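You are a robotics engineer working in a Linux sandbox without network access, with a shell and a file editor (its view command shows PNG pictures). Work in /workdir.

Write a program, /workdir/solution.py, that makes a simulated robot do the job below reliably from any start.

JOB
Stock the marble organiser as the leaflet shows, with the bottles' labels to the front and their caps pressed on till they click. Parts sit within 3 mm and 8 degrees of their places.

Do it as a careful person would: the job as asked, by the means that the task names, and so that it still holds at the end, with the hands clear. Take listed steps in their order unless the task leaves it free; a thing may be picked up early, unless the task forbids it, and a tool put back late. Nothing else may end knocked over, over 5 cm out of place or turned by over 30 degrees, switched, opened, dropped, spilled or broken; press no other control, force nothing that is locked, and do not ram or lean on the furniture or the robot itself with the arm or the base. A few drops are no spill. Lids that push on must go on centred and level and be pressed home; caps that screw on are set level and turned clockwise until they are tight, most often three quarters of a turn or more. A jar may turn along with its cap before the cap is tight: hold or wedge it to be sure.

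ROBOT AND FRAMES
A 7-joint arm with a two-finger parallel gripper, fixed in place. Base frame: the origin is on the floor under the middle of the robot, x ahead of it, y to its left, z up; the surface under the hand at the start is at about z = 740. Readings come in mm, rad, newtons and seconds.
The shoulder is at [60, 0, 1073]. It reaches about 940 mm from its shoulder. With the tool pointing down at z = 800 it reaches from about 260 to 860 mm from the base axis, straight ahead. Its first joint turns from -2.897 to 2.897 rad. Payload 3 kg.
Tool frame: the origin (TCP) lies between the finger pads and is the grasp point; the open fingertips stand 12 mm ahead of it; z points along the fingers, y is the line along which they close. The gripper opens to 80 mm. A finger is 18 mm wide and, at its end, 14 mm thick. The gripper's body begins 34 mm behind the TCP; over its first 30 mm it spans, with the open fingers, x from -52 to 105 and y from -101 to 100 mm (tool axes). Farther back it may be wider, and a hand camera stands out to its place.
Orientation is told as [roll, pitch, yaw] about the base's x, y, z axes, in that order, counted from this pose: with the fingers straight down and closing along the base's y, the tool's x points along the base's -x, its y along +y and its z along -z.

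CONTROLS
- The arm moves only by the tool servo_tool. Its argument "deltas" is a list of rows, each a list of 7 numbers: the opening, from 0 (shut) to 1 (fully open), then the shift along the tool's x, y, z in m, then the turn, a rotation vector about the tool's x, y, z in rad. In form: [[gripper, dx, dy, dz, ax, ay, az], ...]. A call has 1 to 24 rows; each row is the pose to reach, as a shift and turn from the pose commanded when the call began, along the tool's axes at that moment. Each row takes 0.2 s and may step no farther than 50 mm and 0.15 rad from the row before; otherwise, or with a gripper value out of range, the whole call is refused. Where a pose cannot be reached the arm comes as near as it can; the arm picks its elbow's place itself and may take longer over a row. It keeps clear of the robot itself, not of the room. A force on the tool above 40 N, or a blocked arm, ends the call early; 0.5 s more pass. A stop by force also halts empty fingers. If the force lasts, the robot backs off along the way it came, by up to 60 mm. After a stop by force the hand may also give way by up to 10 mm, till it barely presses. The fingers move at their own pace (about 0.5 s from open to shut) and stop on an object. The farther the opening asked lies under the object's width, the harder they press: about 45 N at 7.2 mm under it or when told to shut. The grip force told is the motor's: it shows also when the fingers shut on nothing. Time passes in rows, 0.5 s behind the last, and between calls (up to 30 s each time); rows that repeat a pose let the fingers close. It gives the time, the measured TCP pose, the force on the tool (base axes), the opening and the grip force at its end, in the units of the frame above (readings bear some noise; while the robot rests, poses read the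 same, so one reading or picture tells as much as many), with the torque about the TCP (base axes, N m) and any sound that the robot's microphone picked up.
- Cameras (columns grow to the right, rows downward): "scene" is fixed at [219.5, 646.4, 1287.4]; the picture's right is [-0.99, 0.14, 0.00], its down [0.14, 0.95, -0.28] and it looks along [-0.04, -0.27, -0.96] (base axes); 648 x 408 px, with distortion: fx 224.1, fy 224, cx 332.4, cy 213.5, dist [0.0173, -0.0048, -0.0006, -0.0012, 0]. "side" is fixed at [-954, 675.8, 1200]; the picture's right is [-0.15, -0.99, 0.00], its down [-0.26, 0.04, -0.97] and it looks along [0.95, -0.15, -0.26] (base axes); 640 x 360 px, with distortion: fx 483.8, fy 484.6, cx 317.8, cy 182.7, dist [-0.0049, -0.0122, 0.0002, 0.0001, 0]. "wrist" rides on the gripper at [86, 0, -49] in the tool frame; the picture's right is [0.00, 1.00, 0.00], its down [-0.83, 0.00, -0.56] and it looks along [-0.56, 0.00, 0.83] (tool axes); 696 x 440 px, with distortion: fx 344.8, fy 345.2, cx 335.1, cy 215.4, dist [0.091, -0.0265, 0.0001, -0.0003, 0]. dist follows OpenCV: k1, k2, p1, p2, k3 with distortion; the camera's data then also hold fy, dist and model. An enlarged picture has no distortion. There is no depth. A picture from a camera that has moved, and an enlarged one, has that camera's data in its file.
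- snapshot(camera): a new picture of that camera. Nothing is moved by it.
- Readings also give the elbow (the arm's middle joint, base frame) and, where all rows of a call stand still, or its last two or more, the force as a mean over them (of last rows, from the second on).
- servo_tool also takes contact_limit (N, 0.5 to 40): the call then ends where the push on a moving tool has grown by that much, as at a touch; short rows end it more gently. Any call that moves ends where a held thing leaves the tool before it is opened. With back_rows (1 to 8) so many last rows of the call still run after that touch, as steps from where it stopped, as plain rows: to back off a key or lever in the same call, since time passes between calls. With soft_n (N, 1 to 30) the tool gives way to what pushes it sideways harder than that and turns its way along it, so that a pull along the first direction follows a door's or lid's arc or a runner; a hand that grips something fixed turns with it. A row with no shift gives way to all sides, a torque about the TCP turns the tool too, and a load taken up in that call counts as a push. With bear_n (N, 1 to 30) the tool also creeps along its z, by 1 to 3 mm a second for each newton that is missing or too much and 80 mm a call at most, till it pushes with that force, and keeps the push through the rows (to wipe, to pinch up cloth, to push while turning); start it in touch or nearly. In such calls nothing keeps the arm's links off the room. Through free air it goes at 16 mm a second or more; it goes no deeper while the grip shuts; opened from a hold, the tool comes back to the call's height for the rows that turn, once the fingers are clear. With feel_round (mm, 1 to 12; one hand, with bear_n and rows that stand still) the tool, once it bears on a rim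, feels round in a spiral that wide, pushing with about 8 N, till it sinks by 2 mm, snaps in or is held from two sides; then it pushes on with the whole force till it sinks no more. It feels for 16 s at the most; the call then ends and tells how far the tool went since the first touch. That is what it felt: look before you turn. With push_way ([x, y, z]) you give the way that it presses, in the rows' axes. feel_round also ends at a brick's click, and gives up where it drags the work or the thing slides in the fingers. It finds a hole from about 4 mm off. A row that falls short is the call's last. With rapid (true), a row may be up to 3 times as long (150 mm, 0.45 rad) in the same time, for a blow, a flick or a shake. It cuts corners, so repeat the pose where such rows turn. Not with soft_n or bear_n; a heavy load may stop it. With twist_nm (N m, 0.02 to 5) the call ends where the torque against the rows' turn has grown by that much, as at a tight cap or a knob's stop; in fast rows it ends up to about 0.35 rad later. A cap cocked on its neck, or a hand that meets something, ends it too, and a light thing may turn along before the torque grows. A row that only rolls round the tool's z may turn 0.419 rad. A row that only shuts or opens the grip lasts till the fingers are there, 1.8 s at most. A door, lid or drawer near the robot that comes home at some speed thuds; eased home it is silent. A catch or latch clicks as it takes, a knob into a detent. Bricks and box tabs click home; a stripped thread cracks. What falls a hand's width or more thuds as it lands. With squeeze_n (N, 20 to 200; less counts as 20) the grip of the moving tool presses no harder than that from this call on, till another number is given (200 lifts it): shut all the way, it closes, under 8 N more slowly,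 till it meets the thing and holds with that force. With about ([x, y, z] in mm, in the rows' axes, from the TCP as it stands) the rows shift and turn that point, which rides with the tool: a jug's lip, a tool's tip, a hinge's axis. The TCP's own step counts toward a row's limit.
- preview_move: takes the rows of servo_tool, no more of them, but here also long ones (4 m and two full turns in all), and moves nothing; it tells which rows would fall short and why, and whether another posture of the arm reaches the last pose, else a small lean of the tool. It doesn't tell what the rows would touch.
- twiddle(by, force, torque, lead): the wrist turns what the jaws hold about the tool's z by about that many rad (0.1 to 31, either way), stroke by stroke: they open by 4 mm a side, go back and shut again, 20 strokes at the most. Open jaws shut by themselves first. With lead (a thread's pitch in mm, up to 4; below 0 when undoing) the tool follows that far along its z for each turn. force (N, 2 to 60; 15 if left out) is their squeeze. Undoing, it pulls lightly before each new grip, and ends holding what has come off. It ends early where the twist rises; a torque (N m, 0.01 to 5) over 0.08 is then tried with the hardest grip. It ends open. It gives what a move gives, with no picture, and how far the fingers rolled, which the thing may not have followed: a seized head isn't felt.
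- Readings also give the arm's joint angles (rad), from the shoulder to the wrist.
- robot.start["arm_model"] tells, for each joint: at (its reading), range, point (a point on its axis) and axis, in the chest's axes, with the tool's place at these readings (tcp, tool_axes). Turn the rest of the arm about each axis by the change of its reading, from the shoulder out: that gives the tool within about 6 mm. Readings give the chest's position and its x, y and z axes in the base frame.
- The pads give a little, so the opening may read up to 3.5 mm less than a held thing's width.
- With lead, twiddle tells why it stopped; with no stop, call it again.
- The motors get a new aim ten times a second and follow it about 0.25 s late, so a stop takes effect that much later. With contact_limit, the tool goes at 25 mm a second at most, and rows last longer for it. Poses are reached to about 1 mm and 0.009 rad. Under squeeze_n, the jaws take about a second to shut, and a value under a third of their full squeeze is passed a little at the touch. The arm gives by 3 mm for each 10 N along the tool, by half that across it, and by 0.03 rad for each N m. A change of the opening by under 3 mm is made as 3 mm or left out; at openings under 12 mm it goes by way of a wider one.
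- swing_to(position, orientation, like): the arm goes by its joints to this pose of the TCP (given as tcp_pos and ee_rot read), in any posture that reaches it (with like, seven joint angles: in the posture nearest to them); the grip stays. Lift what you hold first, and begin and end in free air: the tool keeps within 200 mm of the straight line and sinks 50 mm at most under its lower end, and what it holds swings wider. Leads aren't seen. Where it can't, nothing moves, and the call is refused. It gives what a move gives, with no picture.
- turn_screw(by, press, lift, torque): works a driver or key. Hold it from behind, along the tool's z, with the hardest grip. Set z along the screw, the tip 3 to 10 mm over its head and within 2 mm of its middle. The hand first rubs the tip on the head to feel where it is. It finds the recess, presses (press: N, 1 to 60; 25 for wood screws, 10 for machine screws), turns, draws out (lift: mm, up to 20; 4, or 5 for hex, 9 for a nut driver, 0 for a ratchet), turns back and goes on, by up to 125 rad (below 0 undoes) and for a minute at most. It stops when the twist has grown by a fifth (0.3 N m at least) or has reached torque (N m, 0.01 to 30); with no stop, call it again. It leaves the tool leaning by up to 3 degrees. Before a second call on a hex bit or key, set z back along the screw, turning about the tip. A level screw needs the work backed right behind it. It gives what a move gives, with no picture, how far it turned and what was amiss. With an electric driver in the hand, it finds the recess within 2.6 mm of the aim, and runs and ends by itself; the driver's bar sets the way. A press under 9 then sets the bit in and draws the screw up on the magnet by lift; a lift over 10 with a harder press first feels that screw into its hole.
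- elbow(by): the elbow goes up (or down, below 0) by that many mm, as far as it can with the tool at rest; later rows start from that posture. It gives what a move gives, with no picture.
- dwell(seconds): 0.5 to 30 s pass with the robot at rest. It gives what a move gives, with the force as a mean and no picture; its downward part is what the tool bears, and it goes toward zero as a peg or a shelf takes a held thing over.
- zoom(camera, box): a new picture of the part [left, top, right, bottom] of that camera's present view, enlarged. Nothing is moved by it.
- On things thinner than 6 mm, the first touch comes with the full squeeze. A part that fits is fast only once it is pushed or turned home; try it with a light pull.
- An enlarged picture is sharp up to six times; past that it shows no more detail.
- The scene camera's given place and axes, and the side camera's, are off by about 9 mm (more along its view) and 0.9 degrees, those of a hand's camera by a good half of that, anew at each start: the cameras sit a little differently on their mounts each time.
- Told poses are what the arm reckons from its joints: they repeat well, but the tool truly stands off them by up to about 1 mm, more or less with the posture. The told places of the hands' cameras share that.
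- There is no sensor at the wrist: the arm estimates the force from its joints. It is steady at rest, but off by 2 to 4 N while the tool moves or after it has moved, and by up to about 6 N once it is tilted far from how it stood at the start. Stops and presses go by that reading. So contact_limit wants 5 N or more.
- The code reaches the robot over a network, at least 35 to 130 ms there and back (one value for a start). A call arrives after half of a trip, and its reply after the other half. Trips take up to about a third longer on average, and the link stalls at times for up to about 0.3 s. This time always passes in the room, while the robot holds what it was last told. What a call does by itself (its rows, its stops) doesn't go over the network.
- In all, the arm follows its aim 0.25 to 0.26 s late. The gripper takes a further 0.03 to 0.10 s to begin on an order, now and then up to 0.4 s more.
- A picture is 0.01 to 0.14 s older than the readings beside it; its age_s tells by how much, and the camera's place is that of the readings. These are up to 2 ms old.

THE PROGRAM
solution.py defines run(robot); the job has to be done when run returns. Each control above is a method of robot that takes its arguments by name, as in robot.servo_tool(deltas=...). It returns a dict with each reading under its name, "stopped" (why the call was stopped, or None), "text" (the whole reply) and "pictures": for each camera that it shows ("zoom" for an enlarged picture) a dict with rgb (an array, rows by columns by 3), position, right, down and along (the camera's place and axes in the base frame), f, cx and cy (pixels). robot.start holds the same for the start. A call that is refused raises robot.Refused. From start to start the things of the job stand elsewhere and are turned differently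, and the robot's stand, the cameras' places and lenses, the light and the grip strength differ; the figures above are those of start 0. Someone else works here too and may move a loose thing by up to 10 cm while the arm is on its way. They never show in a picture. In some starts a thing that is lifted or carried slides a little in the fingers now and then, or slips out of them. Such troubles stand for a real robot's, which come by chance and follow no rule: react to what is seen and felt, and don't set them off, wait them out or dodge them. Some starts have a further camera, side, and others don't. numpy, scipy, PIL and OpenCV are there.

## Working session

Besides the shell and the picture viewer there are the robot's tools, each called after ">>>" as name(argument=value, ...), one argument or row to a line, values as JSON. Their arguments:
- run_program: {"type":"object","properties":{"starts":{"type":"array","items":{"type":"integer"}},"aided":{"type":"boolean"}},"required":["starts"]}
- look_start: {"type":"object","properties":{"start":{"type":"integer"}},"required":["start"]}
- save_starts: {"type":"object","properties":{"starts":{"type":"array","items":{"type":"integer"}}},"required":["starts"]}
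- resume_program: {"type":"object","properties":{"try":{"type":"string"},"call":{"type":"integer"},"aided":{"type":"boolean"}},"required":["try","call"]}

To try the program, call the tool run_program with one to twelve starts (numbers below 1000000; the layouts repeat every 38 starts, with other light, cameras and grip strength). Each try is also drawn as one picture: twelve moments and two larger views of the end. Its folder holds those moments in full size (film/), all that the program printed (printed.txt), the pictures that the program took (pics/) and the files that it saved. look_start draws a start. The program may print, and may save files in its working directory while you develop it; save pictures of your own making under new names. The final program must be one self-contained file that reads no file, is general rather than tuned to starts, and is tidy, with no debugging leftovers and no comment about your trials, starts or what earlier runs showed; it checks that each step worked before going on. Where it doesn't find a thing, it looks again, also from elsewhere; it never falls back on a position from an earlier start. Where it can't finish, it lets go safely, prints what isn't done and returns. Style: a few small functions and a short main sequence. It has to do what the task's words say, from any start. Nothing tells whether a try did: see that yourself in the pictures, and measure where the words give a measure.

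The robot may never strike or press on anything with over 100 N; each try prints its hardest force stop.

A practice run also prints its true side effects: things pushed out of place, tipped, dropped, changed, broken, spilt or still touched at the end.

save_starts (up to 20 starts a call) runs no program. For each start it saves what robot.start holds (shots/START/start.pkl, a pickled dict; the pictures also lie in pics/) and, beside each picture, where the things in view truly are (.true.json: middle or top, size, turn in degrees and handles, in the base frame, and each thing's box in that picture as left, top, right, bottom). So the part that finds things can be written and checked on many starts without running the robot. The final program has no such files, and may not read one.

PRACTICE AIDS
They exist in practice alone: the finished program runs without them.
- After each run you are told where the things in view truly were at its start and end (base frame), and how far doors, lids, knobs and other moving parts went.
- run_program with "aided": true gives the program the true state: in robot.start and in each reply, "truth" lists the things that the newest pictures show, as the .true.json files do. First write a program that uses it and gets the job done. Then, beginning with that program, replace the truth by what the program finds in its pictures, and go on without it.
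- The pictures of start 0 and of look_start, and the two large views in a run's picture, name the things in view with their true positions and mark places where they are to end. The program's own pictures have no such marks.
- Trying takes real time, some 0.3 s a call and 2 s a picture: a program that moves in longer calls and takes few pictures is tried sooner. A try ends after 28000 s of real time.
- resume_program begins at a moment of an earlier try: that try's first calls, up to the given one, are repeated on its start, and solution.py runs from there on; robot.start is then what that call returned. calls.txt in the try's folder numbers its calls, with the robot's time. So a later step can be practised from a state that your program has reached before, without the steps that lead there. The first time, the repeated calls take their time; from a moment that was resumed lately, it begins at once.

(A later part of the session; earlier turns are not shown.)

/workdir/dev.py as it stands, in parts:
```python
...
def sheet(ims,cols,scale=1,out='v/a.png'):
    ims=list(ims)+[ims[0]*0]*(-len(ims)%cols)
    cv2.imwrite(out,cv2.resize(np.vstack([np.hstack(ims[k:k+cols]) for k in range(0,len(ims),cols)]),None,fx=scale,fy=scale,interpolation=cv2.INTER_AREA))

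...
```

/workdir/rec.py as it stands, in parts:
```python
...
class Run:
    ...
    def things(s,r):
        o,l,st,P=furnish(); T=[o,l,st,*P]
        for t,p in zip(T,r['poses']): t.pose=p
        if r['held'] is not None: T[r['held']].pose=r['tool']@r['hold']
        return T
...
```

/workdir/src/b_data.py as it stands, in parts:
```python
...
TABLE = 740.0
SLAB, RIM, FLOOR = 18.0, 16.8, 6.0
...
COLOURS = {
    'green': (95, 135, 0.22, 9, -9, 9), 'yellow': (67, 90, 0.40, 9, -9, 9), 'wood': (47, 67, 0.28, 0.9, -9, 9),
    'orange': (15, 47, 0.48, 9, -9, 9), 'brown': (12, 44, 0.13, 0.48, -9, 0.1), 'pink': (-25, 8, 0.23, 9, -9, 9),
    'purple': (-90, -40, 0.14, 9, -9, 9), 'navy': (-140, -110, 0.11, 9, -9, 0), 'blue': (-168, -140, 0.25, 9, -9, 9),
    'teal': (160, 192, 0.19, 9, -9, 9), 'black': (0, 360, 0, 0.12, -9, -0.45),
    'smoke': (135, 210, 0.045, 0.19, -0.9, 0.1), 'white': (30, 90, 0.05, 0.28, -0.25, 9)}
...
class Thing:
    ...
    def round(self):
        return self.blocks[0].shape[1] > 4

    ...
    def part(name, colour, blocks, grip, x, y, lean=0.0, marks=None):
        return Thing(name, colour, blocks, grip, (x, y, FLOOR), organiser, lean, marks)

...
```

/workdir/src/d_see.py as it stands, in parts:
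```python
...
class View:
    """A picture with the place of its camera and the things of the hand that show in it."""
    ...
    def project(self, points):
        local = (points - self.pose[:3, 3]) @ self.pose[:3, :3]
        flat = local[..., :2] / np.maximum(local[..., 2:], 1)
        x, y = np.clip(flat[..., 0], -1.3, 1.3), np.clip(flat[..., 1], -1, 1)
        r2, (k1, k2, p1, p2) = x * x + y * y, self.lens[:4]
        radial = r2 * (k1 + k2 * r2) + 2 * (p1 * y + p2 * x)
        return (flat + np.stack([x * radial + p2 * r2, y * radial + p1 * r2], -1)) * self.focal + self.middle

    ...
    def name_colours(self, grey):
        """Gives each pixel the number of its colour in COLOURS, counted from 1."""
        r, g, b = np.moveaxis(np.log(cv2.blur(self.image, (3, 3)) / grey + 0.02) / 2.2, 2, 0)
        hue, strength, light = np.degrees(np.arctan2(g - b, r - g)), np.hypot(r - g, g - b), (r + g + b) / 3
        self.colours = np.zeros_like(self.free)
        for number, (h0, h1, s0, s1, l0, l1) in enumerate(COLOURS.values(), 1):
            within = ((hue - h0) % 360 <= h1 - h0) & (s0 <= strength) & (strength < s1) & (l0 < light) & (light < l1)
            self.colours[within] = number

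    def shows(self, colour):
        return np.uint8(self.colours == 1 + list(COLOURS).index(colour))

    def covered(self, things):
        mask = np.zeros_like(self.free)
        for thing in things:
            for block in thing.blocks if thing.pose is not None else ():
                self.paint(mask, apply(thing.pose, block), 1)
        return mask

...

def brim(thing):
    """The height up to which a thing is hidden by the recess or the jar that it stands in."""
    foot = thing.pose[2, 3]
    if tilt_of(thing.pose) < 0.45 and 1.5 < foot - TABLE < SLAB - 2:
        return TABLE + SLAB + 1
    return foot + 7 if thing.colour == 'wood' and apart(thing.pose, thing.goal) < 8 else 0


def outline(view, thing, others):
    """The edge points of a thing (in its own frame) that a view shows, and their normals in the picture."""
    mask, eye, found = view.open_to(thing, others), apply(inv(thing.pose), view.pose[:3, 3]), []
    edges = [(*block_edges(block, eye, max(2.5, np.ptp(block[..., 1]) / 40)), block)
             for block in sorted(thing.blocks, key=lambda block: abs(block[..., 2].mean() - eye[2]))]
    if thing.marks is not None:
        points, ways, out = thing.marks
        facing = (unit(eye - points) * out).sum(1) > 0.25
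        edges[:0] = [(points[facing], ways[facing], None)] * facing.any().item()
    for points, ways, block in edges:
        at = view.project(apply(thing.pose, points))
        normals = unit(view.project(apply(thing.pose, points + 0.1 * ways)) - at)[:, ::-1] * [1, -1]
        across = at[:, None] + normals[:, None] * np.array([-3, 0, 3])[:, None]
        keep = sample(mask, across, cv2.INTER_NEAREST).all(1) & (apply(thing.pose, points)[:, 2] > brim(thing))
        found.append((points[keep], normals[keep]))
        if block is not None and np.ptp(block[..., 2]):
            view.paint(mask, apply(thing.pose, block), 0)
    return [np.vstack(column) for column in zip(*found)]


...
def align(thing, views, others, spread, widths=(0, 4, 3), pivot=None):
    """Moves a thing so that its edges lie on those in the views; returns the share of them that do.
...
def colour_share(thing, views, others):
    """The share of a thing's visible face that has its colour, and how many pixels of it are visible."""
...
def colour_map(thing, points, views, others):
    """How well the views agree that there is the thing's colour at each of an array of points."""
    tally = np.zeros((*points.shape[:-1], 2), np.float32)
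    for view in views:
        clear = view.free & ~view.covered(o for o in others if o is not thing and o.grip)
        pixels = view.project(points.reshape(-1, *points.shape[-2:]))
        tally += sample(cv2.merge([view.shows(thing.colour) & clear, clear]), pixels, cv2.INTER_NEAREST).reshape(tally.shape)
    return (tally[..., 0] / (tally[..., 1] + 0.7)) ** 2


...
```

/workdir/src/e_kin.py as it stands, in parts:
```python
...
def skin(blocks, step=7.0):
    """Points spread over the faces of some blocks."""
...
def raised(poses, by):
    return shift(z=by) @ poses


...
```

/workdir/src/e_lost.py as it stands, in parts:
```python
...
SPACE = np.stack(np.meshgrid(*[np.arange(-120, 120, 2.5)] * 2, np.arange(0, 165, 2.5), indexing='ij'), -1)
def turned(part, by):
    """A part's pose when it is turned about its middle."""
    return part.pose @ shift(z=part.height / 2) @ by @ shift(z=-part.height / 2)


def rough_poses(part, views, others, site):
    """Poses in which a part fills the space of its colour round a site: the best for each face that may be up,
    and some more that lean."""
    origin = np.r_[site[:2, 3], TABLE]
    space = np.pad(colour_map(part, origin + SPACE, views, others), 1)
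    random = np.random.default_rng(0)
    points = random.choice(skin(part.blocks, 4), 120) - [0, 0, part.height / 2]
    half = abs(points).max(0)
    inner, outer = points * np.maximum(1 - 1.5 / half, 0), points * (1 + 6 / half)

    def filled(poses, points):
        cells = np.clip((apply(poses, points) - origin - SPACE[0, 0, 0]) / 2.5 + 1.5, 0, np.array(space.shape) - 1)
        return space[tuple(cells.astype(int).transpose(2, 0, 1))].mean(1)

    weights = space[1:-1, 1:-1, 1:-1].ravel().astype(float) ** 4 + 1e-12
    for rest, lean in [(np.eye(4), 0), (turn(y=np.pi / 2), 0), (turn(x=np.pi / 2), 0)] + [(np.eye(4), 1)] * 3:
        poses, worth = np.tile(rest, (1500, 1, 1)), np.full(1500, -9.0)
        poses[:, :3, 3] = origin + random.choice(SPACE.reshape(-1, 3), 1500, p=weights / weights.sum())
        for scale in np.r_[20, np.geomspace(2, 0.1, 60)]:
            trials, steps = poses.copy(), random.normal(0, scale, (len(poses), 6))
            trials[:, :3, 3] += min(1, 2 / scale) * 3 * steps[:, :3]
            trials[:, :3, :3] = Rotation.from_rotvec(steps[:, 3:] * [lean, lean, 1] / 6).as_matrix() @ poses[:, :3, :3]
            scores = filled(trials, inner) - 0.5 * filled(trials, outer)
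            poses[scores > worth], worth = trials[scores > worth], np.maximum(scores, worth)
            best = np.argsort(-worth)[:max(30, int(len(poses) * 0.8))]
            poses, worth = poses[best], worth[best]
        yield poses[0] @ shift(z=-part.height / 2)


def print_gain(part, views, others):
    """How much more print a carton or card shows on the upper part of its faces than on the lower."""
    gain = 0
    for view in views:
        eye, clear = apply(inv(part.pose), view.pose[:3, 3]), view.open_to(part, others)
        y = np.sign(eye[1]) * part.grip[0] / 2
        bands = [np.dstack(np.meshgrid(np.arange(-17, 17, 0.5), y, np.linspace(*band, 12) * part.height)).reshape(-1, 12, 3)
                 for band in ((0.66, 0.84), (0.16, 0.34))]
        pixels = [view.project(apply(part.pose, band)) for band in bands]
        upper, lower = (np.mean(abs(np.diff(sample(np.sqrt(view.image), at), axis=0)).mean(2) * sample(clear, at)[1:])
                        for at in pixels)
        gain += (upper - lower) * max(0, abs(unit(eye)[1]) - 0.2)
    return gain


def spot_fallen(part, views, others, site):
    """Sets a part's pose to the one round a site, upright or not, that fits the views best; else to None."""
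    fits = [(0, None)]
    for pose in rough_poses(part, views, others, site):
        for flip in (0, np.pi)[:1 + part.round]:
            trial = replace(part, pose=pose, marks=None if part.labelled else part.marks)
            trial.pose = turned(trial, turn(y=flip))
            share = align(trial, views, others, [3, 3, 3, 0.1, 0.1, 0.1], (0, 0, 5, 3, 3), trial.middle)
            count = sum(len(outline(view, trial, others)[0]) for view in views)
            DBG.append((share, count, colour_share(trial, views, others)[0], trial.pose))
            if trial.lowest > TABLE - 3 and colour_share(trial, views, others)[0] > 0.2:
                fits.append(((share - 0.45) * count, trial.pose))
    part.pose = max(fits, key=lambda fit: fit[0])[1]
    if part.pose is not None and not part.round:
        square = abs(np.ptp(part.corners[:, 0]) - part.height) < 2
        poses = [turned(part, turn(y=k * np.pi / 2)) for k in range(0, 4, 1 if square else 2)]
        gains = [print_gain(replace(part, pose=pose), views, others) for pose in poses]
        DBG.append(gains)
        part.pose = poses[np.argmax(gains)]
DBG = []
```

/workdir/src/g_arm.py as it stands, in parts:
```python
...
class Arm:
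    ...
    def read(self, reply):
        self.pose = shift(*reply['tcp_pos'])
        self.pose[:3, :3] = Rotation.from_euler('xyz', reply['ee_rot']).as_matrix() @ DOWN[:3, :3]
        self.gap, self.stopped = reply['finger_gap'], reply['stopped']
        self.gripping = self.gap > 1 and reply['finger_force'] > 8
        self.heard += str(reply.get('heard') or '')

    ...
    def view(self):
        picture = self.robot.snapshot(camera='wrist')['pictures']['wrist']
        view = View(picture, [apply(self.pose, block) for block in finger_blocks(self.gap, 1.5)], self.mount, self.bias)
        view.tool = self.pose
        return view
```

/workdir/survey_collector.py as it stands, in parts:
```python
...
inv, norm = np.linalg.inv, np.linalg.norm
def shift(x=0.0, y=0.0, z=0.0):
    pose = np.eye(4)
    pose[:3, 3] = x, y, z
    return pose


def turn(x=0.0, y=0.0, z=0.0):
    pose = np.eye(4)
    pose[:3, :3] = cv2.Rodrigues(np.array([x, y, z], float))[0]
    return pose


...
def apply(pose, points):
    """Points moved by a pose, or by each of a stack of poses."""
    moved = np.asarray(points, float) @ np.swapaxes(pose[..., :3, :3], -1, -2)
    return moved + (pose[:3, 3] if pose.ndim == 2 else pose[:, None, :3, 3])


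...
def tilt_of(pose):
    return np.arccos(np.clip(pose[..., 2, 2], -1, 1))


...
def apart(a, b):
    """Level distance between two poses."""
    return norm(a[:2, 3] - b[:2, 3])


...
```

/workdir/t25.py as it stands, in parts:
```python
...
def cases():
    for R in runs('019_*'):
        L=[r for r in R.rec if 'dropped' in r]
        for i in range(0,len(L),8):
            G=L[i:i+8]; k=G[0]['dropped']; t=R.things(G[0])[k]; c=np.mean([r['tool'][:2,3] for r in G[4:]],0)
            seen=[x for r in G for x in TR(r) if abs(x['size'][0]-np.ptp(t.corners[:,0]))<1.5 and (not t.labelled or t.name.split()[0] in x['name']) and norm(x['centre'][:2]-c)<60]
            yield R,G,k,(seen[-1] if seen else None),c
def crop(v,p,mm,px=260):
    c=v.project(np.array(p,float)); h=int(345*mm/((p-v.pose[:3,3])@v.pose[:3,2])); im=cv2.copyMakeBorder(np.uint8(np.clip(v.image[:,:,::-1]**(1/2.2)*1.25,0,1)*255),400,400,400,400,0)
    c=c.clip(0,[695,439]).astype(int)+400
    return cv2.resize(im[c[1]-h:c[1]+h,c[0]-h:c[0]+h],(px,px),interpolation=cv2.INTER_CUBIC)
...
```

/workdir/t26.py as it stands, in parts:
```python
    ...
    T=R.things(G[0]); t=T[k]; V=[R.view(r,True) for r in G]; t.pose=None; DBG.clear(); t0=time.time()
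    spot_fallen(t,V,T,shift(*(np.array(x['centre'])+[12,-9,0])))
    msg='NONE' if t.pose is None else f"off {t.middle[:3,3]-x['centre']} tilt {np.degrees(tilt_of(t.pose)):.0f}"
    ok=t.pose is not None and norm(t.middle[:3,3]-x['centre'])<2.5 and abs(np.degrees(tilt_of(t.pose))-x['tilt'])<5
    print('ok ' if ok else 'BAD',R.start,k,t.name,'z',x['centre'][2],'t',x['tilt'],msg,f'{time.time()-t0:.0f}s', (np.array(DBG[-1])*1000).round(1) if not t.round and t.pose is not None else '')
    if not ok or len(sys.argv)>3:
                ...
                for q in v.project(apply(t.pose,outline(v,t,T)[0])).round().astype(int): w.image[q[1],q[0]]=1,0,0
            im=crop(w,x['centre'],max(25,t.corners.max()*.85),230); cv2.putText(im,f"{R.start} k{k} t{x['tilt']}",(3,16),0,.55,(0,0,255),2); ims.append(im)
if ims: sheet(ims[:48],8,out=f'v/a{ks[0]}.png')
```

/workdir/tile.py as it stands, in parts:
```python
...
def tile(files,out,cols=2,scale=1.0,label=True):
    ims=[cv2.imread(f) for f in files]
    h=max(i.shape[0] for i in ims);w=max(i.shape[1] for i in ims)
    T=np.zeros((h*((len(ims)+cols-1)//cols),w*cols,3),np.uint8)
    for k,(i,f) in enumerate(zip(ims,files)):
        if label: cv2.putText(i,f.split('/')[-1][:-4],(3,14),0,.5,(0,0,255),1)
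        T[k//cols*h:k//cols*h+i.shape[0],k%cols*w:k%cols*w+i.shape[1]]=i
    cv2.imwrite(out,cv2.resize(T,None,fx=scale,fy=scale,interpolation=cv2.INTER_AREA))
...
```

```bash
cd /workdir && cat > ed.py <<'E'
def sub(p,a,b,n=1):
    p='/workdir/src/'+p if '/' not in p and p[1]=='_' else p
    s=open(p).read(); assert a in s,(p,a); open(p,'w').write(s.replace(a,b) if n==0 else s.replace(a,b,n))
def cut(p,a,b,new):
    p='/workdir/src/'+p; s=open(p).read(); i=s.index(a); j=s.index(b,i) if b else len(s); open(p,'w').write(s[:i]+new+s[j:])
E
python3 - <<'E'
from ed import *
sub('d_see.py',"    return foot + 7 if thing.colour == 'wood' and apart(thing.pose, thing.goal) < 8 else 0","    return foot + 7 if thing.colour == 'wood' and foot > TABLE + 30 else 0")
sub('d_see.py',"        clear = view.free & ~view.covered(o for o in others if o is not thing and o.grip)\n",
"""        clear = view.free & ~view.covered(o for o in others if o is not thing and o.grip)
        if thing.colour in ('black', 'smoke'):
            clear &= ~view.covered([replace(others[0], blocks=others[0].blocks[1:])])
""")
sub('e_lost.py','''    """A part's pose when it is turned about its middle."""
    return part.pose @ shift(z=part.height / 2) @ by @ shift(z=-part.height / 2)''','''    """A part's pose when it is turned about the middle of its body."""
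    middle = shift(z=part.blocks[0][..., 2].mean())
    return part.pose @ middle @ by @ inv(middle)''')
sub('e_lost.py','''        bands = [np.dstack(np.meshgrid(np.arange(-17, 17, 0.5), y, np.linspace(*band, 12) * part.height)).reshape(-1, 12, 3)
''','''        bands = [np.stack(np.meshgrid(np.arange(-17, 17, 0.5), y, np.linspace(*band, 12) * part.height), -1)[0]
''')
sub('e_lost.py','''    weights = space[1:-1, 1:-1, 1:-1].ravel().astype(float) ** 4 + 1e-12
''','''    weights = (space[1:-1, 1:-1, 1:-1] ** 4 * (norm(SPACE[..., :2], axis=3) < half.max() / 2 + 15)).ravel().astype(float) + 1e-12
''')
sub('e_lost.py','- 0.5 * filled','- 0.7 * filled')
E
sed -i 's/+\[12,-9,0\]/+[10,-8,0]/' t26.py
cat > r26.sh <<'E'
(python3 t26.py "(3,4,5,6,7,8,9,10,11,12)" > v/o1.txt 2>&1 &  python3 t26.py "(13,14,15,16,17,18,19,20,21)" > v/o2.txt 2>&1; wait); cat v/o1.txt v/o2.txt | grep -v '^ok.*bottle' | cut -c1-330; cat v/o1.txt v/o2.txt | cut -c1-3 | sort | uniq -c
E
bash r26.sh
```

```text
BAD 1 10 cap z 748.0 t 0 NONE 4s 
      0.13 194 c0.2 t11 d145 | 0.12 243 c0.2 t169 d148 | 0.15 388 c0.2 t96 d18 | 0.21 327 c0.4 t75 d15 | 0.17 276 c0.4 t104 d14 | 0.16 299 c0.3 t77 d15 | 0.20 313 c0.4 t104 d14 | 0.20 299 c0.3 t78 d15 | 0.32 227 c0.7 t72 d6 | 0.35 229 c0.7 t111 d5 | 0.15 294 c0.3 t102 d15 | 0.15 305 c0.3 t77 d15
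ok  2 12 glass z 767.0 t 90 off [-0.13 -0.57 -0.08] tilt 90 7s 
ok  2 9 cap z 766.0 t 0 off [ 0.52  0.06 -1.25] tilt 2 4s 
ok  2 11 glass z 779.0 t 0 off [ 0.11  0.27 -0.43] tilt 0 6s 
ok  20 12 glass z 767.0 t 90 off [ 0.17  0.38 -0.22] tilt 90 6s 
BAD 20 7 cap z 748.0 t 0 NONE 4s 
      0.00 0 c0.6 t0 d30 | 0.14 619 c0.5 t175 d31 | 0.24 481 c0.6 t82 d37 | 0.23 517 c0.5 t97 d37 | 0.27 481 c0.6 t82 d36 | 0.25 518 c0.6 t98 d35 | 0.22 514 c0.5 t92 d33 | 0.21 518 c0.5 t88 d33 | 0.21 494 c0.6 t85 d35 | 0.21 515 c0.5 t96 d32 | 0.26 481 c0.6 t84 d35 | 0.24 536 c0.5 t90 d35
BAD 20 9 cap z 748.0 t 0 NONE 3s 
      0.00 0 c0.4 t0 d40 | 0.15 624 c0.4 t159 d37 | 0.24 535 c0.5 t110 d37 | 0.27 496 c0.5 t70 d37 | 0.24 495 c0.4 t78 d45 | 0.22 533 c0.4 t102 d44 | 0.24 537 c0.4 t90 d40 | 0.23 531 c0.4 t91 d40 | 0.23 515 c0.5 t95 d34 | 0.26 525 c0.5 t86 d34 | 0.23 479 c0.4 t80 d45 | 0.21 533 c0.4 t109 d45
ok  20 11 glass z 767.0 t 90 off [ 0.2   0.16 -0.76] tilt 91 7s 
ok  21 11 glass z 797.0 t 0 off [-0.58 -0.37 -0.25] tilt 0 7s 
BAD 4 8 cap z 748.0 t 0 off [-1.27  0.34  0.18] tilt 174 4s 
      0.43 308 c0.6 t6 d16 | 0.65 313 c0.5 t174 d1 | 0.48 218 c0.7 t108 d1 | 0.48 357 c0.8 t87 d2 | 0.47 284 c0.6 t90 d2 | 0.50 318 c0.9 t102 d2 | 0.49 276 c0.6 t91 d1 | 0.52 320 c0.9 t100 d2 | 0.48 314 c0.6 t102 d1 | 0.51 297 c0.9 t90 d2 | 0.44 181 c0.7 t92 d1 | 0.52 256 c0.8 t80 d2
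ok  4 11 glass z 767.0 t 90 off [-0.97  0.18 -0.25] tilt 91 7s 
ok  4 12 glass z 779.0 t 0 off [-0.24 -0.03 -0.3 ] tilt 0 7s 
ok  5 9 cap z 748.0 t 180 off [-0.94  0.04  0.61] tilt 178 4s 
BAD 5 12 glass z 797.0 t 0 off [-0.5  -0.5   0.85] tilt 180 6s 
      0.63 2080 c0.3 t0 d1 | 0.69 1591 c0.3 t180 d1 | 0.29 1608 c0.2 t95 d26 | 0.27 1712 c0.2 t83 d27 | 0.24 1738 c0.2 t81 d12 | 0.23 1681 c0.2 t98 d15 | 0.24 1609 c0.2 t56 d21 | 0.27 1403 c0.2 t127 d24 | 0.23 1711 c0.3 t44 d20 | 0.23 1388 c0.3 t137 d17 | 0.28 1699 c0.3 t54 d20 | 0.32 1408 c0.3 t131 d21
ok  5 11 glass z 795.0 t 34 off [-0.25  0.18  0.36] tilt 34 7s 
BAD 1 17 card z 769.0 t 103 NONE 3s 
      0.30 720 c0.8 t9 d11 | 0.28 940 c0.9 t98 d10 | 0.25 959 c0.8 t91 d34 | 0.34 984 c0.9 t104 d23 | 0.25 1023 c0.9 t104 d29 | 0.31 874 c0.8 t42 d13
ok  1 13 dental kit z 768.0 t 90 off [-0.53 -0.07  0.07] tilt 91 5s [102.2 -61.9]
ok  1 19 bath salts jar z 761.0 t 90 off [-0.16  0.58 -0.14] tilt 90 6s 
ok  1 18 cotton pad jar z 765.0 t 90 off [-0.28  0.61 -0.32] tilt 90 5s 
ok  1 16 sewing kit z 749.0 t 90 off [-0.31  0.21 -0.14] tilt 89 3s [ 36.8 -21.9]
ok  1 20 bamboo lid z 752.0 t 0 off [-0.5   0.11 -0.4 ] tilt 1 5s 
ok  1 14 comb z 747.0 t 90 off [ 0.65 -0.46 -0.17] tilt 90 5s [ 77.  -44.7]
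ok  2 18 cotton pad jar z 780.0 t 0 off [ 0.12  0.17 -0.18] tilt 0 6s 
BAD 2 17 card z 741.0 t 90 NONE 3s 
      0.11 551 c0.5 t11 d133 | 0.09 574 c0.5 t89 d132 | 0.11 361 c0.7 t98 d169 | 0.21 630 c0.4 t46 d132 | 0.22 646 c0.4 t137 d131 | 0.18 622 c0.4 t80 d138
ok  2 19 bath salts jar z 761.0 t 90 off [ 0.28  0.18 -0.36] tilt 90 6s 
ok  2 14 comb z 765.0 t 90 off [ 0.51 -0.21 -0.23] tilt 91 5s [177.1 -88. ]
ok  2 16 sewing kit z 762.0 t 0 off [ 0.16 -0.33 -0.46] tilt 0 4s [ 16.7 -12.8]
ok  2 21 cork z 750.0 t 180 off [ 0.   -0.12  0.01] tilt 177 6s 
ok  2 13 dental kit z 757.0 t 0 off [ 0.1   0.21 -0.38] tilt 1 4s [ 38.9 -31.2]
ok  20 13 dental kit z 750.0 t 90 off [-0.55 -0.2  -0.2 ] tilt 91 5s [133.8 -90.1]
ok  20 20 bamboo lid z 752.0 t 0 off [ 0.23  0.68 -0.33] tilt 0 7s 
BAD 20 21 cork z 767.0 t 146 off [ 2.    2.1  -6.89] tilt 7 5s 
      0.60 684 c0.9 t7 d7 | 0.00 0 c0.9 t180 d5 | 0.43 1171 c1.0 t91 d3 | 0.44 1123 c1.0 t87 d6 | 0.41 1148 c1.0 t91 d3 | 0.42 1116 c1.0 t85 d6 | 0.49 773 c0.9 t26 d6 | 0.31 521 c0.9 t110 d8 | 0.47 955 c0.9 t30 d6 | 0.32 535 c0.9 t108 d7 | 0.48 746 c0.9 t23 d6 | 0.31 524 c0.9 t109 d7
ok  20 14 comb z 747.0 t 90 off [-0.01 -0.16 -0.5 ] tilt 89 4s [118.2 -59.7]
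ok  20 19 bath salts jar z 761.0 t 90 off [ 0.67 -0.25 -0.37] tilt 90 6s 
ok  20 18 cotton pad jar z 780.0 t 0 off [-0.27  0.1  -0.32] tilt 0 5s 
ok  20 15 shower cap z 749.0 t 90 off [-0.63 -0.23 -0.22] tilt 90 3s [  2.9  19.2  -2.3 -12.8]
ok  20 17 card z 751.0 t 69 off [-0.21  0.11  0.3 ] tilt 69 3s [-181.6  168.1]
ok  21 19 bath salts jar z 767.0 t 0 off [-0.37  0.66 -0.13] tilt 0 6s 
ok  21 20 bamboo lid z 754.0 t 142 off [-0.41  0.35  0.1 ] tilt 142 6s 
ok  21 14 comb z 747.0 t 90 off [ 0.14  0.15 -0.24] tilt 90 4s [111.3 -56.1]
ok  4 15 shower cap z 749.0 t 90 off [ 0.24 -0.25 -0.21] tilt 91 4s [-19.    1.4   6.7  -5.4]
ok  4 17 card z 768.0 t 0 off [-0.88 -0.16  0.02] tilt 0 3s [ 20.  -28.9]
ok  4 21 cork z 750.0 t 0 off [-0.72 -0.15 -0.68] tilt 0 5s 
BAD 4 13 dental kit z 773.0 t 90 off [ 1.96 -4.91 -2.5 ] tilt 89 5s [110.  -44.5]
      0.30 1204 c0.6 t2 d18 | 0.20 1702 c0.4 t91 d59 | 0.46 1756 c0.7 t89 d6 | 0.25 1824 c0.6 t106 d8 | 0.30 1816 c0.7 t37 d19 | 0.23 1756 c0.6 t112 d18
ok  4 14 comb z 760.0 t 0 off [-1.36 -0.41 -0.32] tilt 0 5s [11.5 -5.3]
ok  4 16 sewing kit z 779.0 t 90 off [-0.71 -0.    0.27] tilt 89 3s [-20.7  13.4]
ok  4 18 cotton pad jar z 780.0 t 0 off [-0.72 -0.39 -0.4 ] tilt 0 5s 
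ok  5 14 comb z 778.0 t 0 off [-0.48 -0.26 -0.04] tilt 0 5s [ 19.9 -15.9]
ok  5 19 bath salts jar z 761.0 t 90 off [-0.29 -0.22  0.06] tilt 89 5s 
BAD 5 18 cotton pad jar z 780.0 t 0 NONE 6s 
      0.40 1458 c0.2 t3 d19 | 0.34 1008 c0.2 t170 d14 | 0.28 1200 c0.2 t81 d17 | 0.34 1120 c0.2 t81 d15 | 0.33 1074 c0.2 t105 d12 | 0.30 1190 c0.2 t74 d11 | 0.34 1296 c0.2 t22 d10 | 0.42 1012 c0.3 t172 d1 | 0.35 1125 c0.2 t26 d18 | 0.34 1010 c0.3 t157 d9 | 0.34 1278 c0.3 t19 d10 | 0.35 1008 c0.3 t157 d9
ok  5 21 cork z 750.0 t 0 off [-0.37 -0.11 -0.41] tilt 0 4s 
ok  5 16 sewing kit z 780.0 t 0 off [-0.54 -0.21 -0.14] tilt 0 3s [2.2 1.3]
BAD 5 13 dental kit z 799.0 t 21 off [ 6.46 -5.65 -3.35] tilt 21 4s [ 30.6 -22.6]
      0.33 1824 c0.7 t13 d9 | 0.21 1592 c0.3 t97 d59 | 0.31 1732 c0.6 t84 d12 | 0.37 1666 c0.7 t47 d10 | 0.36 1661 c0.7 t46 d13 | 0.63 1780 c0.7 t21 d9
ok  5 15 shower cap z 749.0 t 90 off [-0.66  0.02 -0.13] tilt 90 2s [  1.7   9.6  -2.6 -10.3]
ok  5 20 bamboo lid z 752.0 t 0 off [-0.2  -0.53 -0.04] tilt 0 4s 
     11    
     11 BAD
     60 ok 
```

```bash
cd /workdir && cat > t27.py <<'E'
from t25 import *
want=eval(sys.argv[1]); ims=[]
for R,G,k,x,c in cases():
    if (R.start,k) not in want: continue
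    T=R.things(G[0]); t=T[k]; V=[R.view(r,True) for r in G]
    for v in V[2:]:
        w=View.__new__(View); w.__dict__.update(v.__dict__); w.image=v.image.copy(); m=v.shows(t.colour)>0; m[::2,::2]=0; m[1::2]=0; w.image[m]=1,0,0
        im=crop(w,x['centre'],55,250); cv2.putText(im,f"{R.start} k{k} t{x['tilt']}",(3,16),0,.55,(0,255,255),2); ims.append(im)
sheet(ims,6)
E
python3 t27.py "[(1,10),(20,7),(4,8),(5,12),(2,17),(5,18),(1,17)]"
```

```text
(no output)
```

View /workdir/v/a.png

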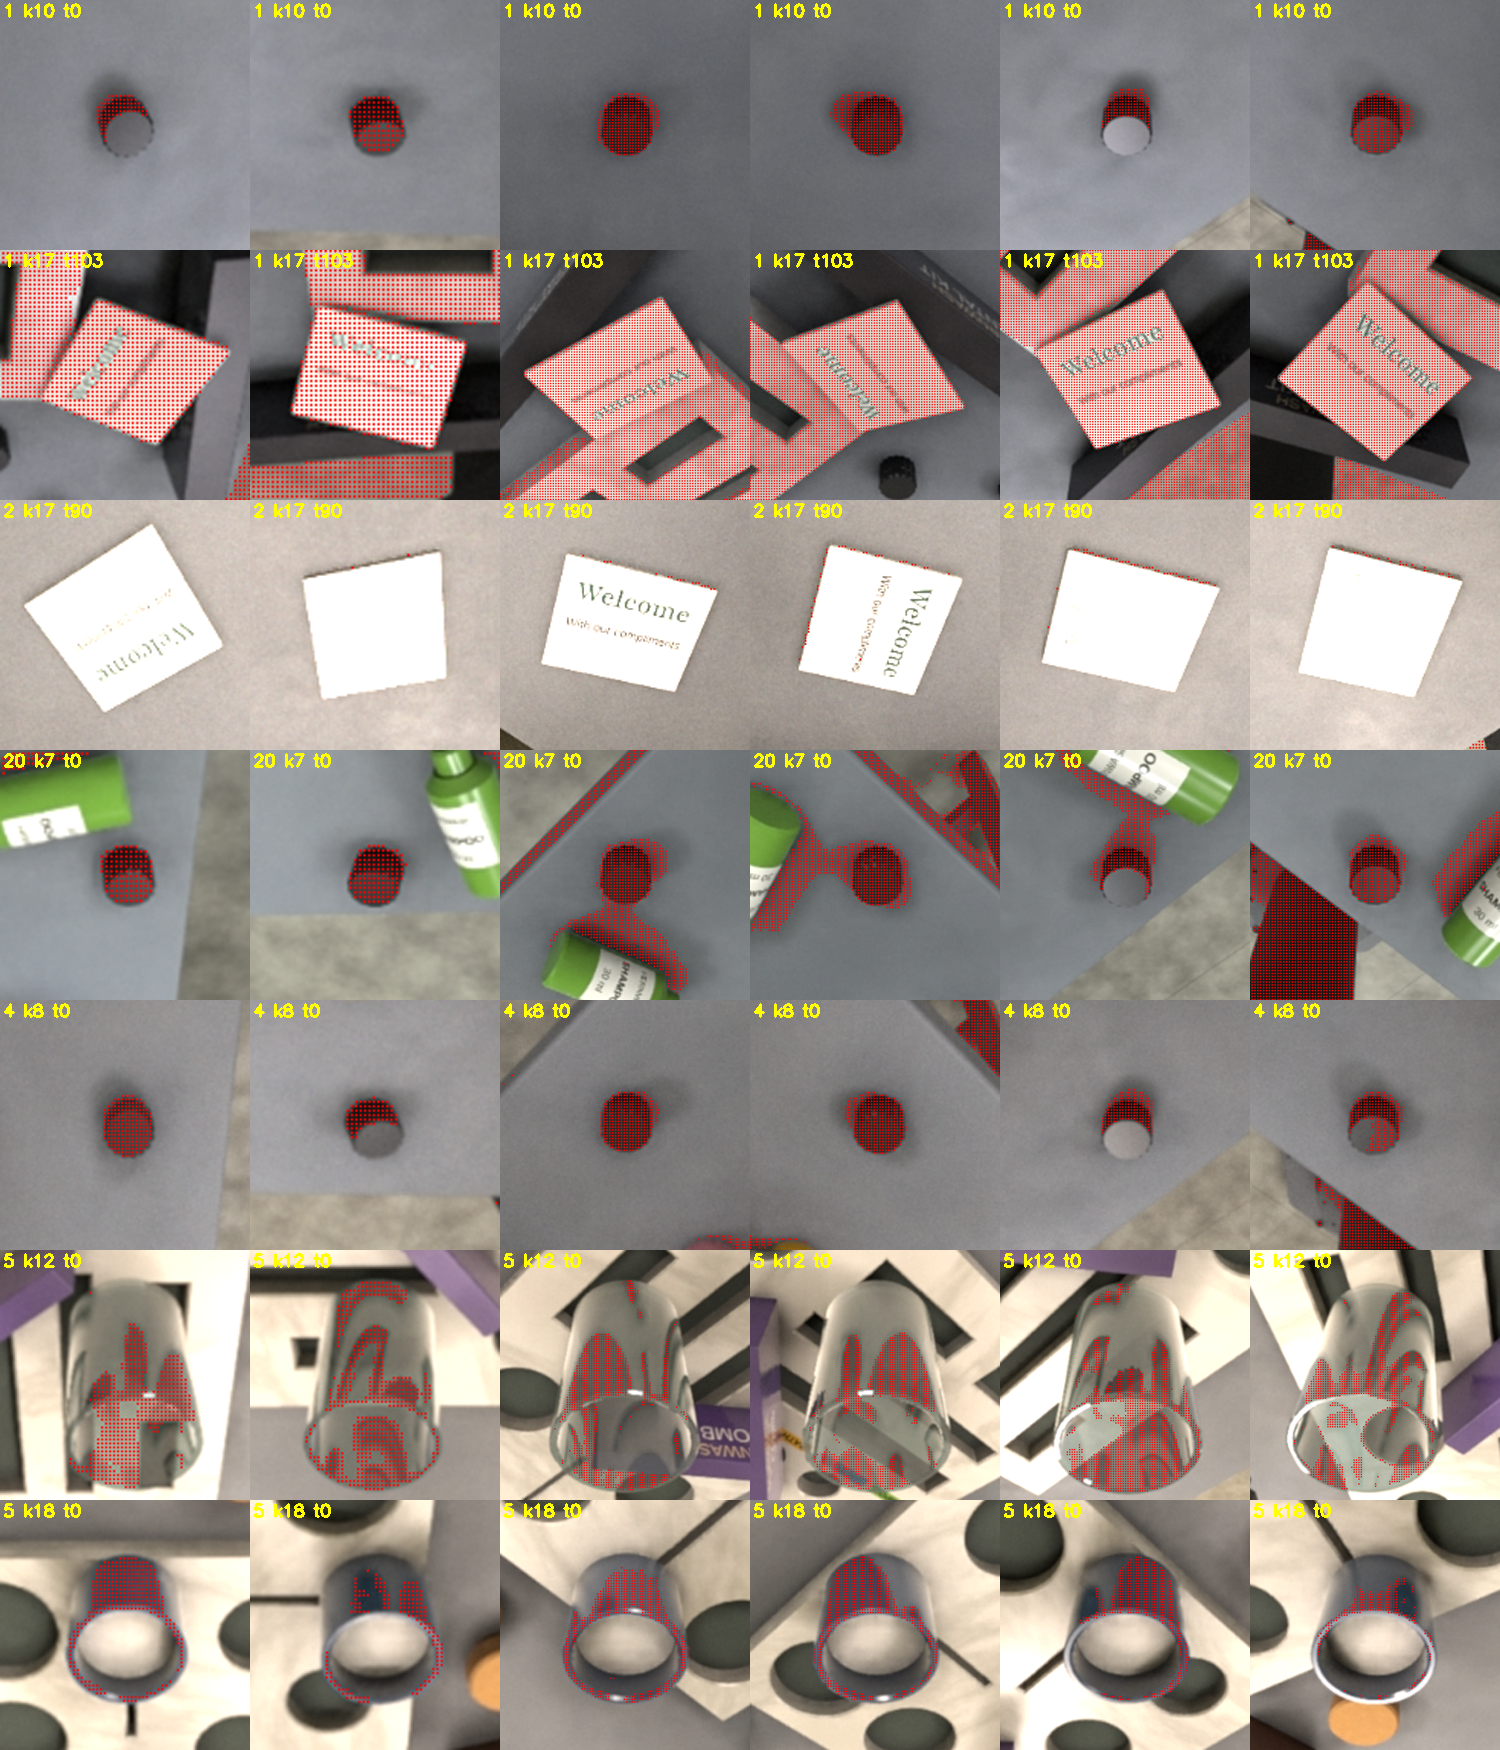

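```bash
cd /workdir && python3 - <<'E'
from ed import *
cut('d_see.py','def brim','def outline','''def brim(thing):
    """The height up to which a thing is hidden by the recess or the jar that it stands in."""
    foot = thing.pose[2, 3] if tilt_of(thing.pose) < 0.45 else 0
    if 1.5 < foot - TABLE < SLAB - 2:
        return TABLE + SLAB + 1
    return foot + 7 if thing.colour == 'wood' and foot > TABLE + 30 else 0


''')
sub('d_see.py','''            self.colours[within] = number
''','''            self.colours[within] = number
        self.colours[self.image.min(2) > 0.85] = len(COLOURS)
''')
cut('e_lost.py','def rough_poses','def print_gain','''def fill_space(part, space, site, rest, level):
    """The pose round a site in which a part best fills the space of its colour.

    The part lies on the given level, turned as rest tells; with no level it may lean in any way.
    """
    random, lean = np.random.default_rng(int(rest.sum() * 99)), level is None
    points = random.choice(skin(part.blocks, 4), 150) - [0, 0, part.height / 2]
    half, low = abs(points).max(0), TABLE if lean else level
    inner, outer = points * np.maximum(1 - 1.5 / half, 0), points * (1 + 6 / half)

    def filled(points):
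        cells = np.clip((points - site[:3, 3] - SPACE[0, 0, 0]) / 2.5 + 1.5, 0, np.array(space.shape) - 1)
        return space[tuple(cells.astype(int).transpose(2, 0, 1))].mean(1)

    poses, worth = np.tile(raised(site, 25) @ rest, (1500, 1, 1)), np.full(1500, -9.0)
    for scale in np.r_[20, np.geomspace(2, 0.1, 60)]:
        trials, steps = poses.copy(), random.normal(0, scale, (len(poses), 6))
        trials[:, :3, 3] += steps[:, :3] * min(3, (10 + half.max() / 4) / scale)
        trials[:, :3, :3] = Rotation.from_rotvec(steps[:, 3:] * [lean, lean, 1] / 6).as_matrix() @ poses[:, :3, :3]
        sunk = low - apply(trials, points)[..., 2].min(1)
        trials[:, 2, 3] += sunk.clip(0) if lean else sunk
        scores = filled(apply(trials, inner)) - 0.7 * filled(apply(trials, outer))
        poses[scores > worth], worth = trials[scores > worth], np.maximum(scores, worth)
        best = np.argsort(-worth)[:max(30, int(len(poses) * 0.8))]
        poses, worth = poses[best], worth[best]
    return poses[0] @ shift(z=-part.height / 2)


''')
cut('e_lost.py','    fits = [(0, None)]','    part.pose = max(','''    site, fits = shift(*site[:2, 3], TABLE), [(0, None)]
    space = np.pad(colour_map(part, site[:3, 3] + SPACE, views, others), 1)
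    rests = [np.eye(4), turn(y=np.pi / 2), turn(x=np.pi / 2)]
    for rest, level in [*product(rests[:3 - part.round], (TABLE, TABLE + SLAB)), *product(rests, [None])]:
        rough = replace(part, pose=fill_space(part, space, site, rest, level), marks=None if part.labelled else part.marks)
        for flip in (0, np.pi)[:1 + part.round]:
            trial = replace(rough, pose=turned(rough, turn(y=flip)))
            trial.pose = raised(trial.pose, level - trial.lowest if level else 0)
            spread = [7, 7, 0, 0, 0, 0.2] if level else [5, 5, 5, 0.15, 0.15, 0.15]
            align(trial, views, others, spread, (0, 0), trial.middle)
            share = align(trial, views, others, [3, 3, 1.5, 0.04, 0.04, 0.06], (5, 3, 3), trial.middle)
            count = sum(len(outline(view, trial, others)[0]) for view in views)
            DBG.append((share, count, colour_share(trial, views, others)[0], trial.pose))
            if share > 0.45 and trial.lowest > TABLE - 3 and colour_share(trial, views, others)[0] > 0.12:
                fits.append(((share - 0.3) * count, trial.pose))
''')
s=open('t26.py').read()
s=s.replace("    print('ok ' if ok","    ev=[((d[0]-.3)*d[1],d[3]) for d in DBG if isinstance(d,tuple)]; b=max(e[0] for e in ev); msg+=' s%.2f'%max(d[0] for d in DBG if isinstance(d,tuple))+(' margin %.2f'%(max([e[0] for e in ev if e[1][:3,2]@t.pose[:3,2]<0]+[0])/b) if t.pose is not None and t.round else '')\n    print('ok ' if ok")
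open('t26.py','w').write(s)
E
bash r26.sh
```

```text
ok  1 10 cap z 748.0 t 0 off [ 0.11 -0.12 -0.76] tilt 1 s0.81 margin 0.85 5s 
ok  2 12 glass z 767.0 t 90 off [-0.15 -0.56 -0.06] tilt 90 s0.68 margin 0.98 7s 
ok  2 9 cap z 766.0 t 0 off [ 0.53  0.03 -1.27] tilt 1 s0.78 margin 0.82 5s 
ok  2 11 glass z 779.0 t 0 off [ 0.12  0.27 -0.43] tilt 0 s0.74 margin 0.87 9s 
ok  20 12 glass z 767.0 t 90 off [ 0.16  0.38 -0.21] tilt 90 s0.69 margin 0.95 8s 
BAD 20 7 cap z 748.0 t 0 NONE s0.36 6s 
      0.18 468 c0.6 t1 d31 | 0.13 620 c0.6 t179 d33 | 0.32 472 c0.2 t1 d52 | 0.30 627 c0.2 t178 d51 | 0.27 511 c0.5 t88 d38 | 0.23 520 c0.5 t92 d38 | 0.34 495 c0.1 t90 d53 | 0.36 533 c0.1 t90 d53 | 0.21 518 c0.6 t97 d34 | 0.28 477 c0.6 t81 d36 | 0.21 586 c0.5 t136 d37 | 0.26 457 c0.4 t63 d41 | 0.24 481 c0.6 t82 d37 | 0.24 519 c0
BAD 20 9 cap z 748.0 t 0 NONE s0.31 5s 
      0.19 466 c0.5 t1 d31 | 0.14 620 c0.5 t179 d31 | 0.10 474 c0.5 t1 d54 | 0.09 626 c0.5 t179 d55 | 0.31 500 c0.4 t84 d39 | 0.25 520 c0.4 t96 d38 | 0.15 476 c0.5 t90 d58 | 0.14 552 c0.5 t90 d58 | 0.21 497 c0.4 t98 d45 | 0.26 478 c0.4 t83 d46 | 0.27 526 c0.5 t89 d34 | 0.23 527 c0.5 t94 d34 | 0.22 495 c0.4 t71 d44 | 0.19 532 c0.
ok  20 11 glass z 767.0 t 90 off [ 0.95 -0.08 -0.8 ] tilt 89 s0.67 margin 1.00 9s 
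ok  21 11 glass z 797.0 t 0 off [-0.55 -0.34 -0.25] tilt 0 s0.60 margin 0.82 11s 
ok  4 8 cap z 748.0 t 0 off [-1.36 -0.54 -0.72] tilt 2 s0.74 margin 0.84 5s 
ok  4 11 glass z 767.0 t 90 off [-0.99  0.2  -0.25] tilt 91 s0.64 margin 0.94 10s 
ok  4 12 glass z 779.0 t 0 off [-0.24 -0.02 -0.29] tilt 0 s0.62 margin 0.87 8s 
ok  5 9 cap z 748.0 t 180 off [-0.94  0.05  0.58] tilt 178 s0.71 margin 0.85 6s 
ok  5 12 glass z 797.0 t 0 off [-0.5  -0.49  0.03] tilt 0 s0.70 margin 0.95 9s 
ok  5 11 glass z 795.0 t 34 off [-0.24  0.17  0.37] tilt 34 s0.75 margin 0.89 8s 
BAD 1 17 card z 769.0 t 103 off [-5.    1.53 -6.25] tilt 97 s0.49 5s [-2.5  1.8]
      0.23 948 c0.8 t0 d17 | 0.17 1025 c0.7 t1 d17 | 0.22 940 c0.8 t89 d16 | 0.19 973 c0.7 t89 d28 | 0.23 989 c0.8 t89 d33 | 0.32 1016 c0.9 t91 d20 | 0.49 925 c0.9 t83 d8 | 0.26 1001 c0.8 t9 d14 | 0.33 998 c0.9 t111 d31
ok  1 13 dental kit z 768.0 t 90 off [-0.53 -0.07  0.07] tilt 91 s0.76 7s [-102.9   44.9]
ok  1 19 bath salts jar z 761.0 t 90 off [-0.15  0.59 -0.13] tilt 90 s0.86 margin 0.90 6s 
ok  1 18 cotton pad jar z 765.0 t 90 off [-0.29  0.62 -0.32] tilt 90 s0.72 margin 0.87 5s 
ok  1 16 sewing kit z 749.0 t 90 off [-0.31  0.21 -0.14] tilt 89 s0.91 5s [-39.9  18.1]
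ok  1 20 bamboo lid z 752.0 t 0 off [-0.51  0.12 -0.4 ] tilt 1 s0.81 margin 0.28 7s 
ok  1 14 comb z 747.0 t 90 off [ 0.65 -0.46 -0.17] tilt 90 s0.78 6s [ 77.  -44.7]
ok  2 18 cotton pad jar z 780.0 t 0 off [ 0.12  0.15 -0.17] tilt 0 s0.78 margin 0.88 6s 
BAD 2 17 card z 741.0 t 90 NONE s0.45 5s 
      0.15 1036 c0.3 t2 d31 | 0.13 1036 c0.2 t3 d48 | 0.19 984 c0.2 t91 d35 | 0.15 894 c0.4 t90 d107 | 0.45 1038 c0.3 t91 d6 | 0.21 1012 c0.3 t87 d23 | 0.37 980 c0.4 t79 d2 | 0.36 980 c0.4 t79 d2 | 0.44 984 c0.4 t106 d8
ok  2 19 bath salts jar z 761.0 t 90 off [ 0.28  0.19 -0.35] tilt 90 s0.88 margin 0.91 6s 
ok  2 14 comb z 765.0 t 90 off [ 0.51 -0.21 -0.23] tilt 91 s0.86 8s [-186.6  102.2]
ok  2 16 sewing kit z 762.0 t 0 off [ 0.16 -0.33 -0.46] tilt 0 s0.94 6s [ 16.7 -12.8]
ok  2 21 cork z 750.0 t 180 off [-0.   -0.13 -0.02] tilt 177 s0.70 margin 0.70 7s 
ok  2 13 dental kit z 757.0 t 0 off [ 0.1   0.21 -0.38] tilt 1 s0.90 7s [ 38.8 -31.2]
ok  20 13 dental kit z 750.0 t 90 off [-0.55 -0.2  -0.2 ] tilt 91 s0.78 7s [133.8 -90.1]
ok  20 20 bamboo lid z 752.0 t 0 off [ 0.23  0.68 -0.33] tilt 1 s0.81 margin 0.34 8s 
BAD 20 21 cork z 767.0 t 146 off [-0.08  2.66 -5.46] tilt 33 s0.51 margin 1.00 7s 
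      0.36 824 c0.8 t3 d16 | 0.32 1324 c0.7 t178 d18 | 0.44 824 c0.8 t4 d3 | 0.45 1319 c0.9 t174 d2 | 0.34 1179 c1.0 t97 d4 | 0.35 1090 c0.7 t89 d16 | 0.34 1125 c0.7 t87 d12 | 0.32 1191 c0.6 t93 d14 | 0.50 939 c0.9 t33 d6 | 0.40 1166 c0.9 t96 d6 | 0.42 1173 c1.0 t90 d3 | 0.43 1074 c1.0 t86 d6 | 0.51 877 c0.9 t35 d7 | 0.45 1298 c
ok  20 14 comb z 747.0 t 90 off [-0.01 -0.16 -0.5 ] tilt 89 s0.85 7s [118.2 -59.7]
ok  20 19 bath salts jar z 761.0 t 90 off [ 0.68 -0.25 -0.39] tilt 90 s0.89 margin 0.95 8s 
ok  20 18 cotton pad jar z 780.0 t 0 off [-0.28  0.1  -0.32] tilt 0 s0.74 margin 0.83 8s 
ok  20 15 shower cap z 749.0 t 90 off [-0.63 -0.23 -0.22] tilt 90 s0.89 5s [  2.9  19.2  -2.3 -12.8]
ok  20 17 card z 751.0 t 69 off [-0.21  0.11  0.3 ] tilt 69 s0.89 4s [-181.6  168.1]
ok  21 19 bath salts jar z 767.0 t 0 off [-0.38  0.66 -0.12] tilt 0 s0.91 margin 0.88 7s 
ok  21 20 bamboo lid z 754.0 t 142 off [-0.32  0.34 -0.38] tilt 144 s0.74 margin 0.41 8s 
ok  21 14 comb z 747.0 t 90 off [ 0.14  0.15 -0.23] tilt 90 s0.76 7s [111.5 -56. ]
ok  4 15 shower cap z 749.0 t 90 off [ 0.24 -0.25 -0.21] tilt 91 s0.85 5s [-10.5   1.4   6.7  -5.4]
ok  4 17 card z 768.0 t 0 off [-0.88 -0.17  0.02] tilt 0 s0.87 6s [ 20.1 -28.8]
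ok  4 21 cork z 750.0 t 0 off [-0.72 -0.15 -0.68] tilt 0 s0.87 margin 0.47 7s 
BAD 4 13 dental kit z 773.0 t 90 off [-2.2  -1.35 -1.99] tilt 89 s0.55 7s [-103.7   67.9]
      0.23 1824 c0.6 t2 d19 | 0.23 1832 c0.4 t2 d25 | 0.19 1594 c0.3 t90 d70 | 0.18 1536 c0.2 t90 d72 | 0.31 1752 c0.6 t88 d22 | 0.37 1748 c0.6 t90 d6 | 0.34 1736 c0.6 t31 d1 | 0.55 1756 c0.7 t89 d3 | 0.55 1756 c0.7 t91 d3
ok  4 14 comb z 760.0 t 0 off [-1.36 -0.41 -0.32] tilt 0 s0.84 6s [11.5 -5.3]
ok  4 16 sewing kit z 779.0 t 90 off [-0.71 -0.    0.27] tilt 89 s0.85 4s [-20.7  13.4]
ok  4 18 cotton pad jar z 780.0 t 0 off [-0.73 -0.4  -0.39] tilt 0 s0.68 margin 0.81 6s 
ok  5 14 comb z 778.0 t 0 off [-0.48 -0.26 -0.04] tilt 0 s0.85 7s [ 19.9 -16. ]
ok  5 19 bath salts jar z 761.0 t 90 off [-0.3  -0.22  0.05] tilt 89 s0.91 margin 0.89 5s 
ok  5 18 cotton pad jar z 780.0 t 0 off [-0.04 -0.07 -0.17] tilt 0 s0.72 margin 0.84 7s 
ok  5 21 cork z 750.0 t 0 off [-0.38 -0.12 -0.41] tilt 0 s0.85 margin 0.51 5s 
ok  5 16 sewing kit z 780.0 t 0 off [-0.54 -0.21 -0.14] tilt 0 s0.76 4s [2.3 1.4]
ok  5 13 dental kit z 799.0 t 21 off [-0.57  0.13 -0.49] tilt 21 s0.76 5s [-35.  13.]
ok  5 15 shower cap z 749.0 t 90 off [-0.68 -0.01 -0.09] tilt 89 s0.90 4s [-19.3  -3.1  10.2  -1.3]
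ok  5 20 bamboo lid z 752.0 t 0 off [-0.2  -0.53 -0.05] tilt 0 s0.83 margin 0.36 5s 
      6    
      6 BAD
     65 ok 
```

```bash
cd /workdir && cat > t28.py <<'E'
from t25 import *
out=[];ims=[]
for R,G,k,x,c in cases():
    if k not in (11,12) or x is None: continue
    T=R.things(G[0]); t=T[k]; V=[R.view(r,True) for r in G]; t.pose=None
    spot_fallen(t,V,T,shift(*(np.array(x['centre'])))); out.append((R.start,k,t.pose,x['tilt']))
    if x['tilt']>80:
        for v in V[4:]:
            w=View.__new__(View); w.__dict__.update(v.__dict__); w.image=v.image*1.3
            q=v.project(apply(t.pose,[0,0,88])).round().astype(int); w.image[q[1]-2:q[1]+2,q[0]-2:q[0]+2]=1,0,0
            im=crop(w,x['centre'],60,420); cv2.putText(im,f"{R.start} k{k} t{x['tilt']}",(3,16),0,.55,(0,255,255),2); ims.append(im)
pickle.dump(out,open('v/glass.pkl','wb')); sheet(ims,4)
for R,G,k,x,c in cases():
    if (R.start,k)==(2,17):
        for r in G:
            v=R.view(r); q=v.project(np.array(x['centre'])+[12,12,0]).astype(int); px=np.median(v.image[q[1]-5:q[1]+5,q[0]-5:q[0]+5].reshape(-1,3),0); l=np.log(px/R.grey+.02)/2.2; print(px,l.mean(),np.hypot(l[0]-l[1],l[1]-l[2]),np.degrees(np.arctan2(l[1]-l[2],l[0]-l[1])))
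E
python3 t28.py
```

```text
[1.   1.   0.98] 0.6306609 0.06708037 -142.46452
[1.   0.87 0.67] 0.55212516 0.06678401 80.29143
[1.   1.   0.91] 0.618644 0.05341092 -174.82431
[1.   0.94 0.86] 0.6011557 0.026648806 -163.11832
[0.99 0.88 0.76] 0.5703625 0.01583887 78.33195
[0.98 0.84 0.72] 0.5545295 0.030240856 58.076065
[1.   0.89 0.81] 0.5845702 0.006796445 -99.670906
[1.   1.   0.94] 0.62403804 0.05718855 -158.45609
```

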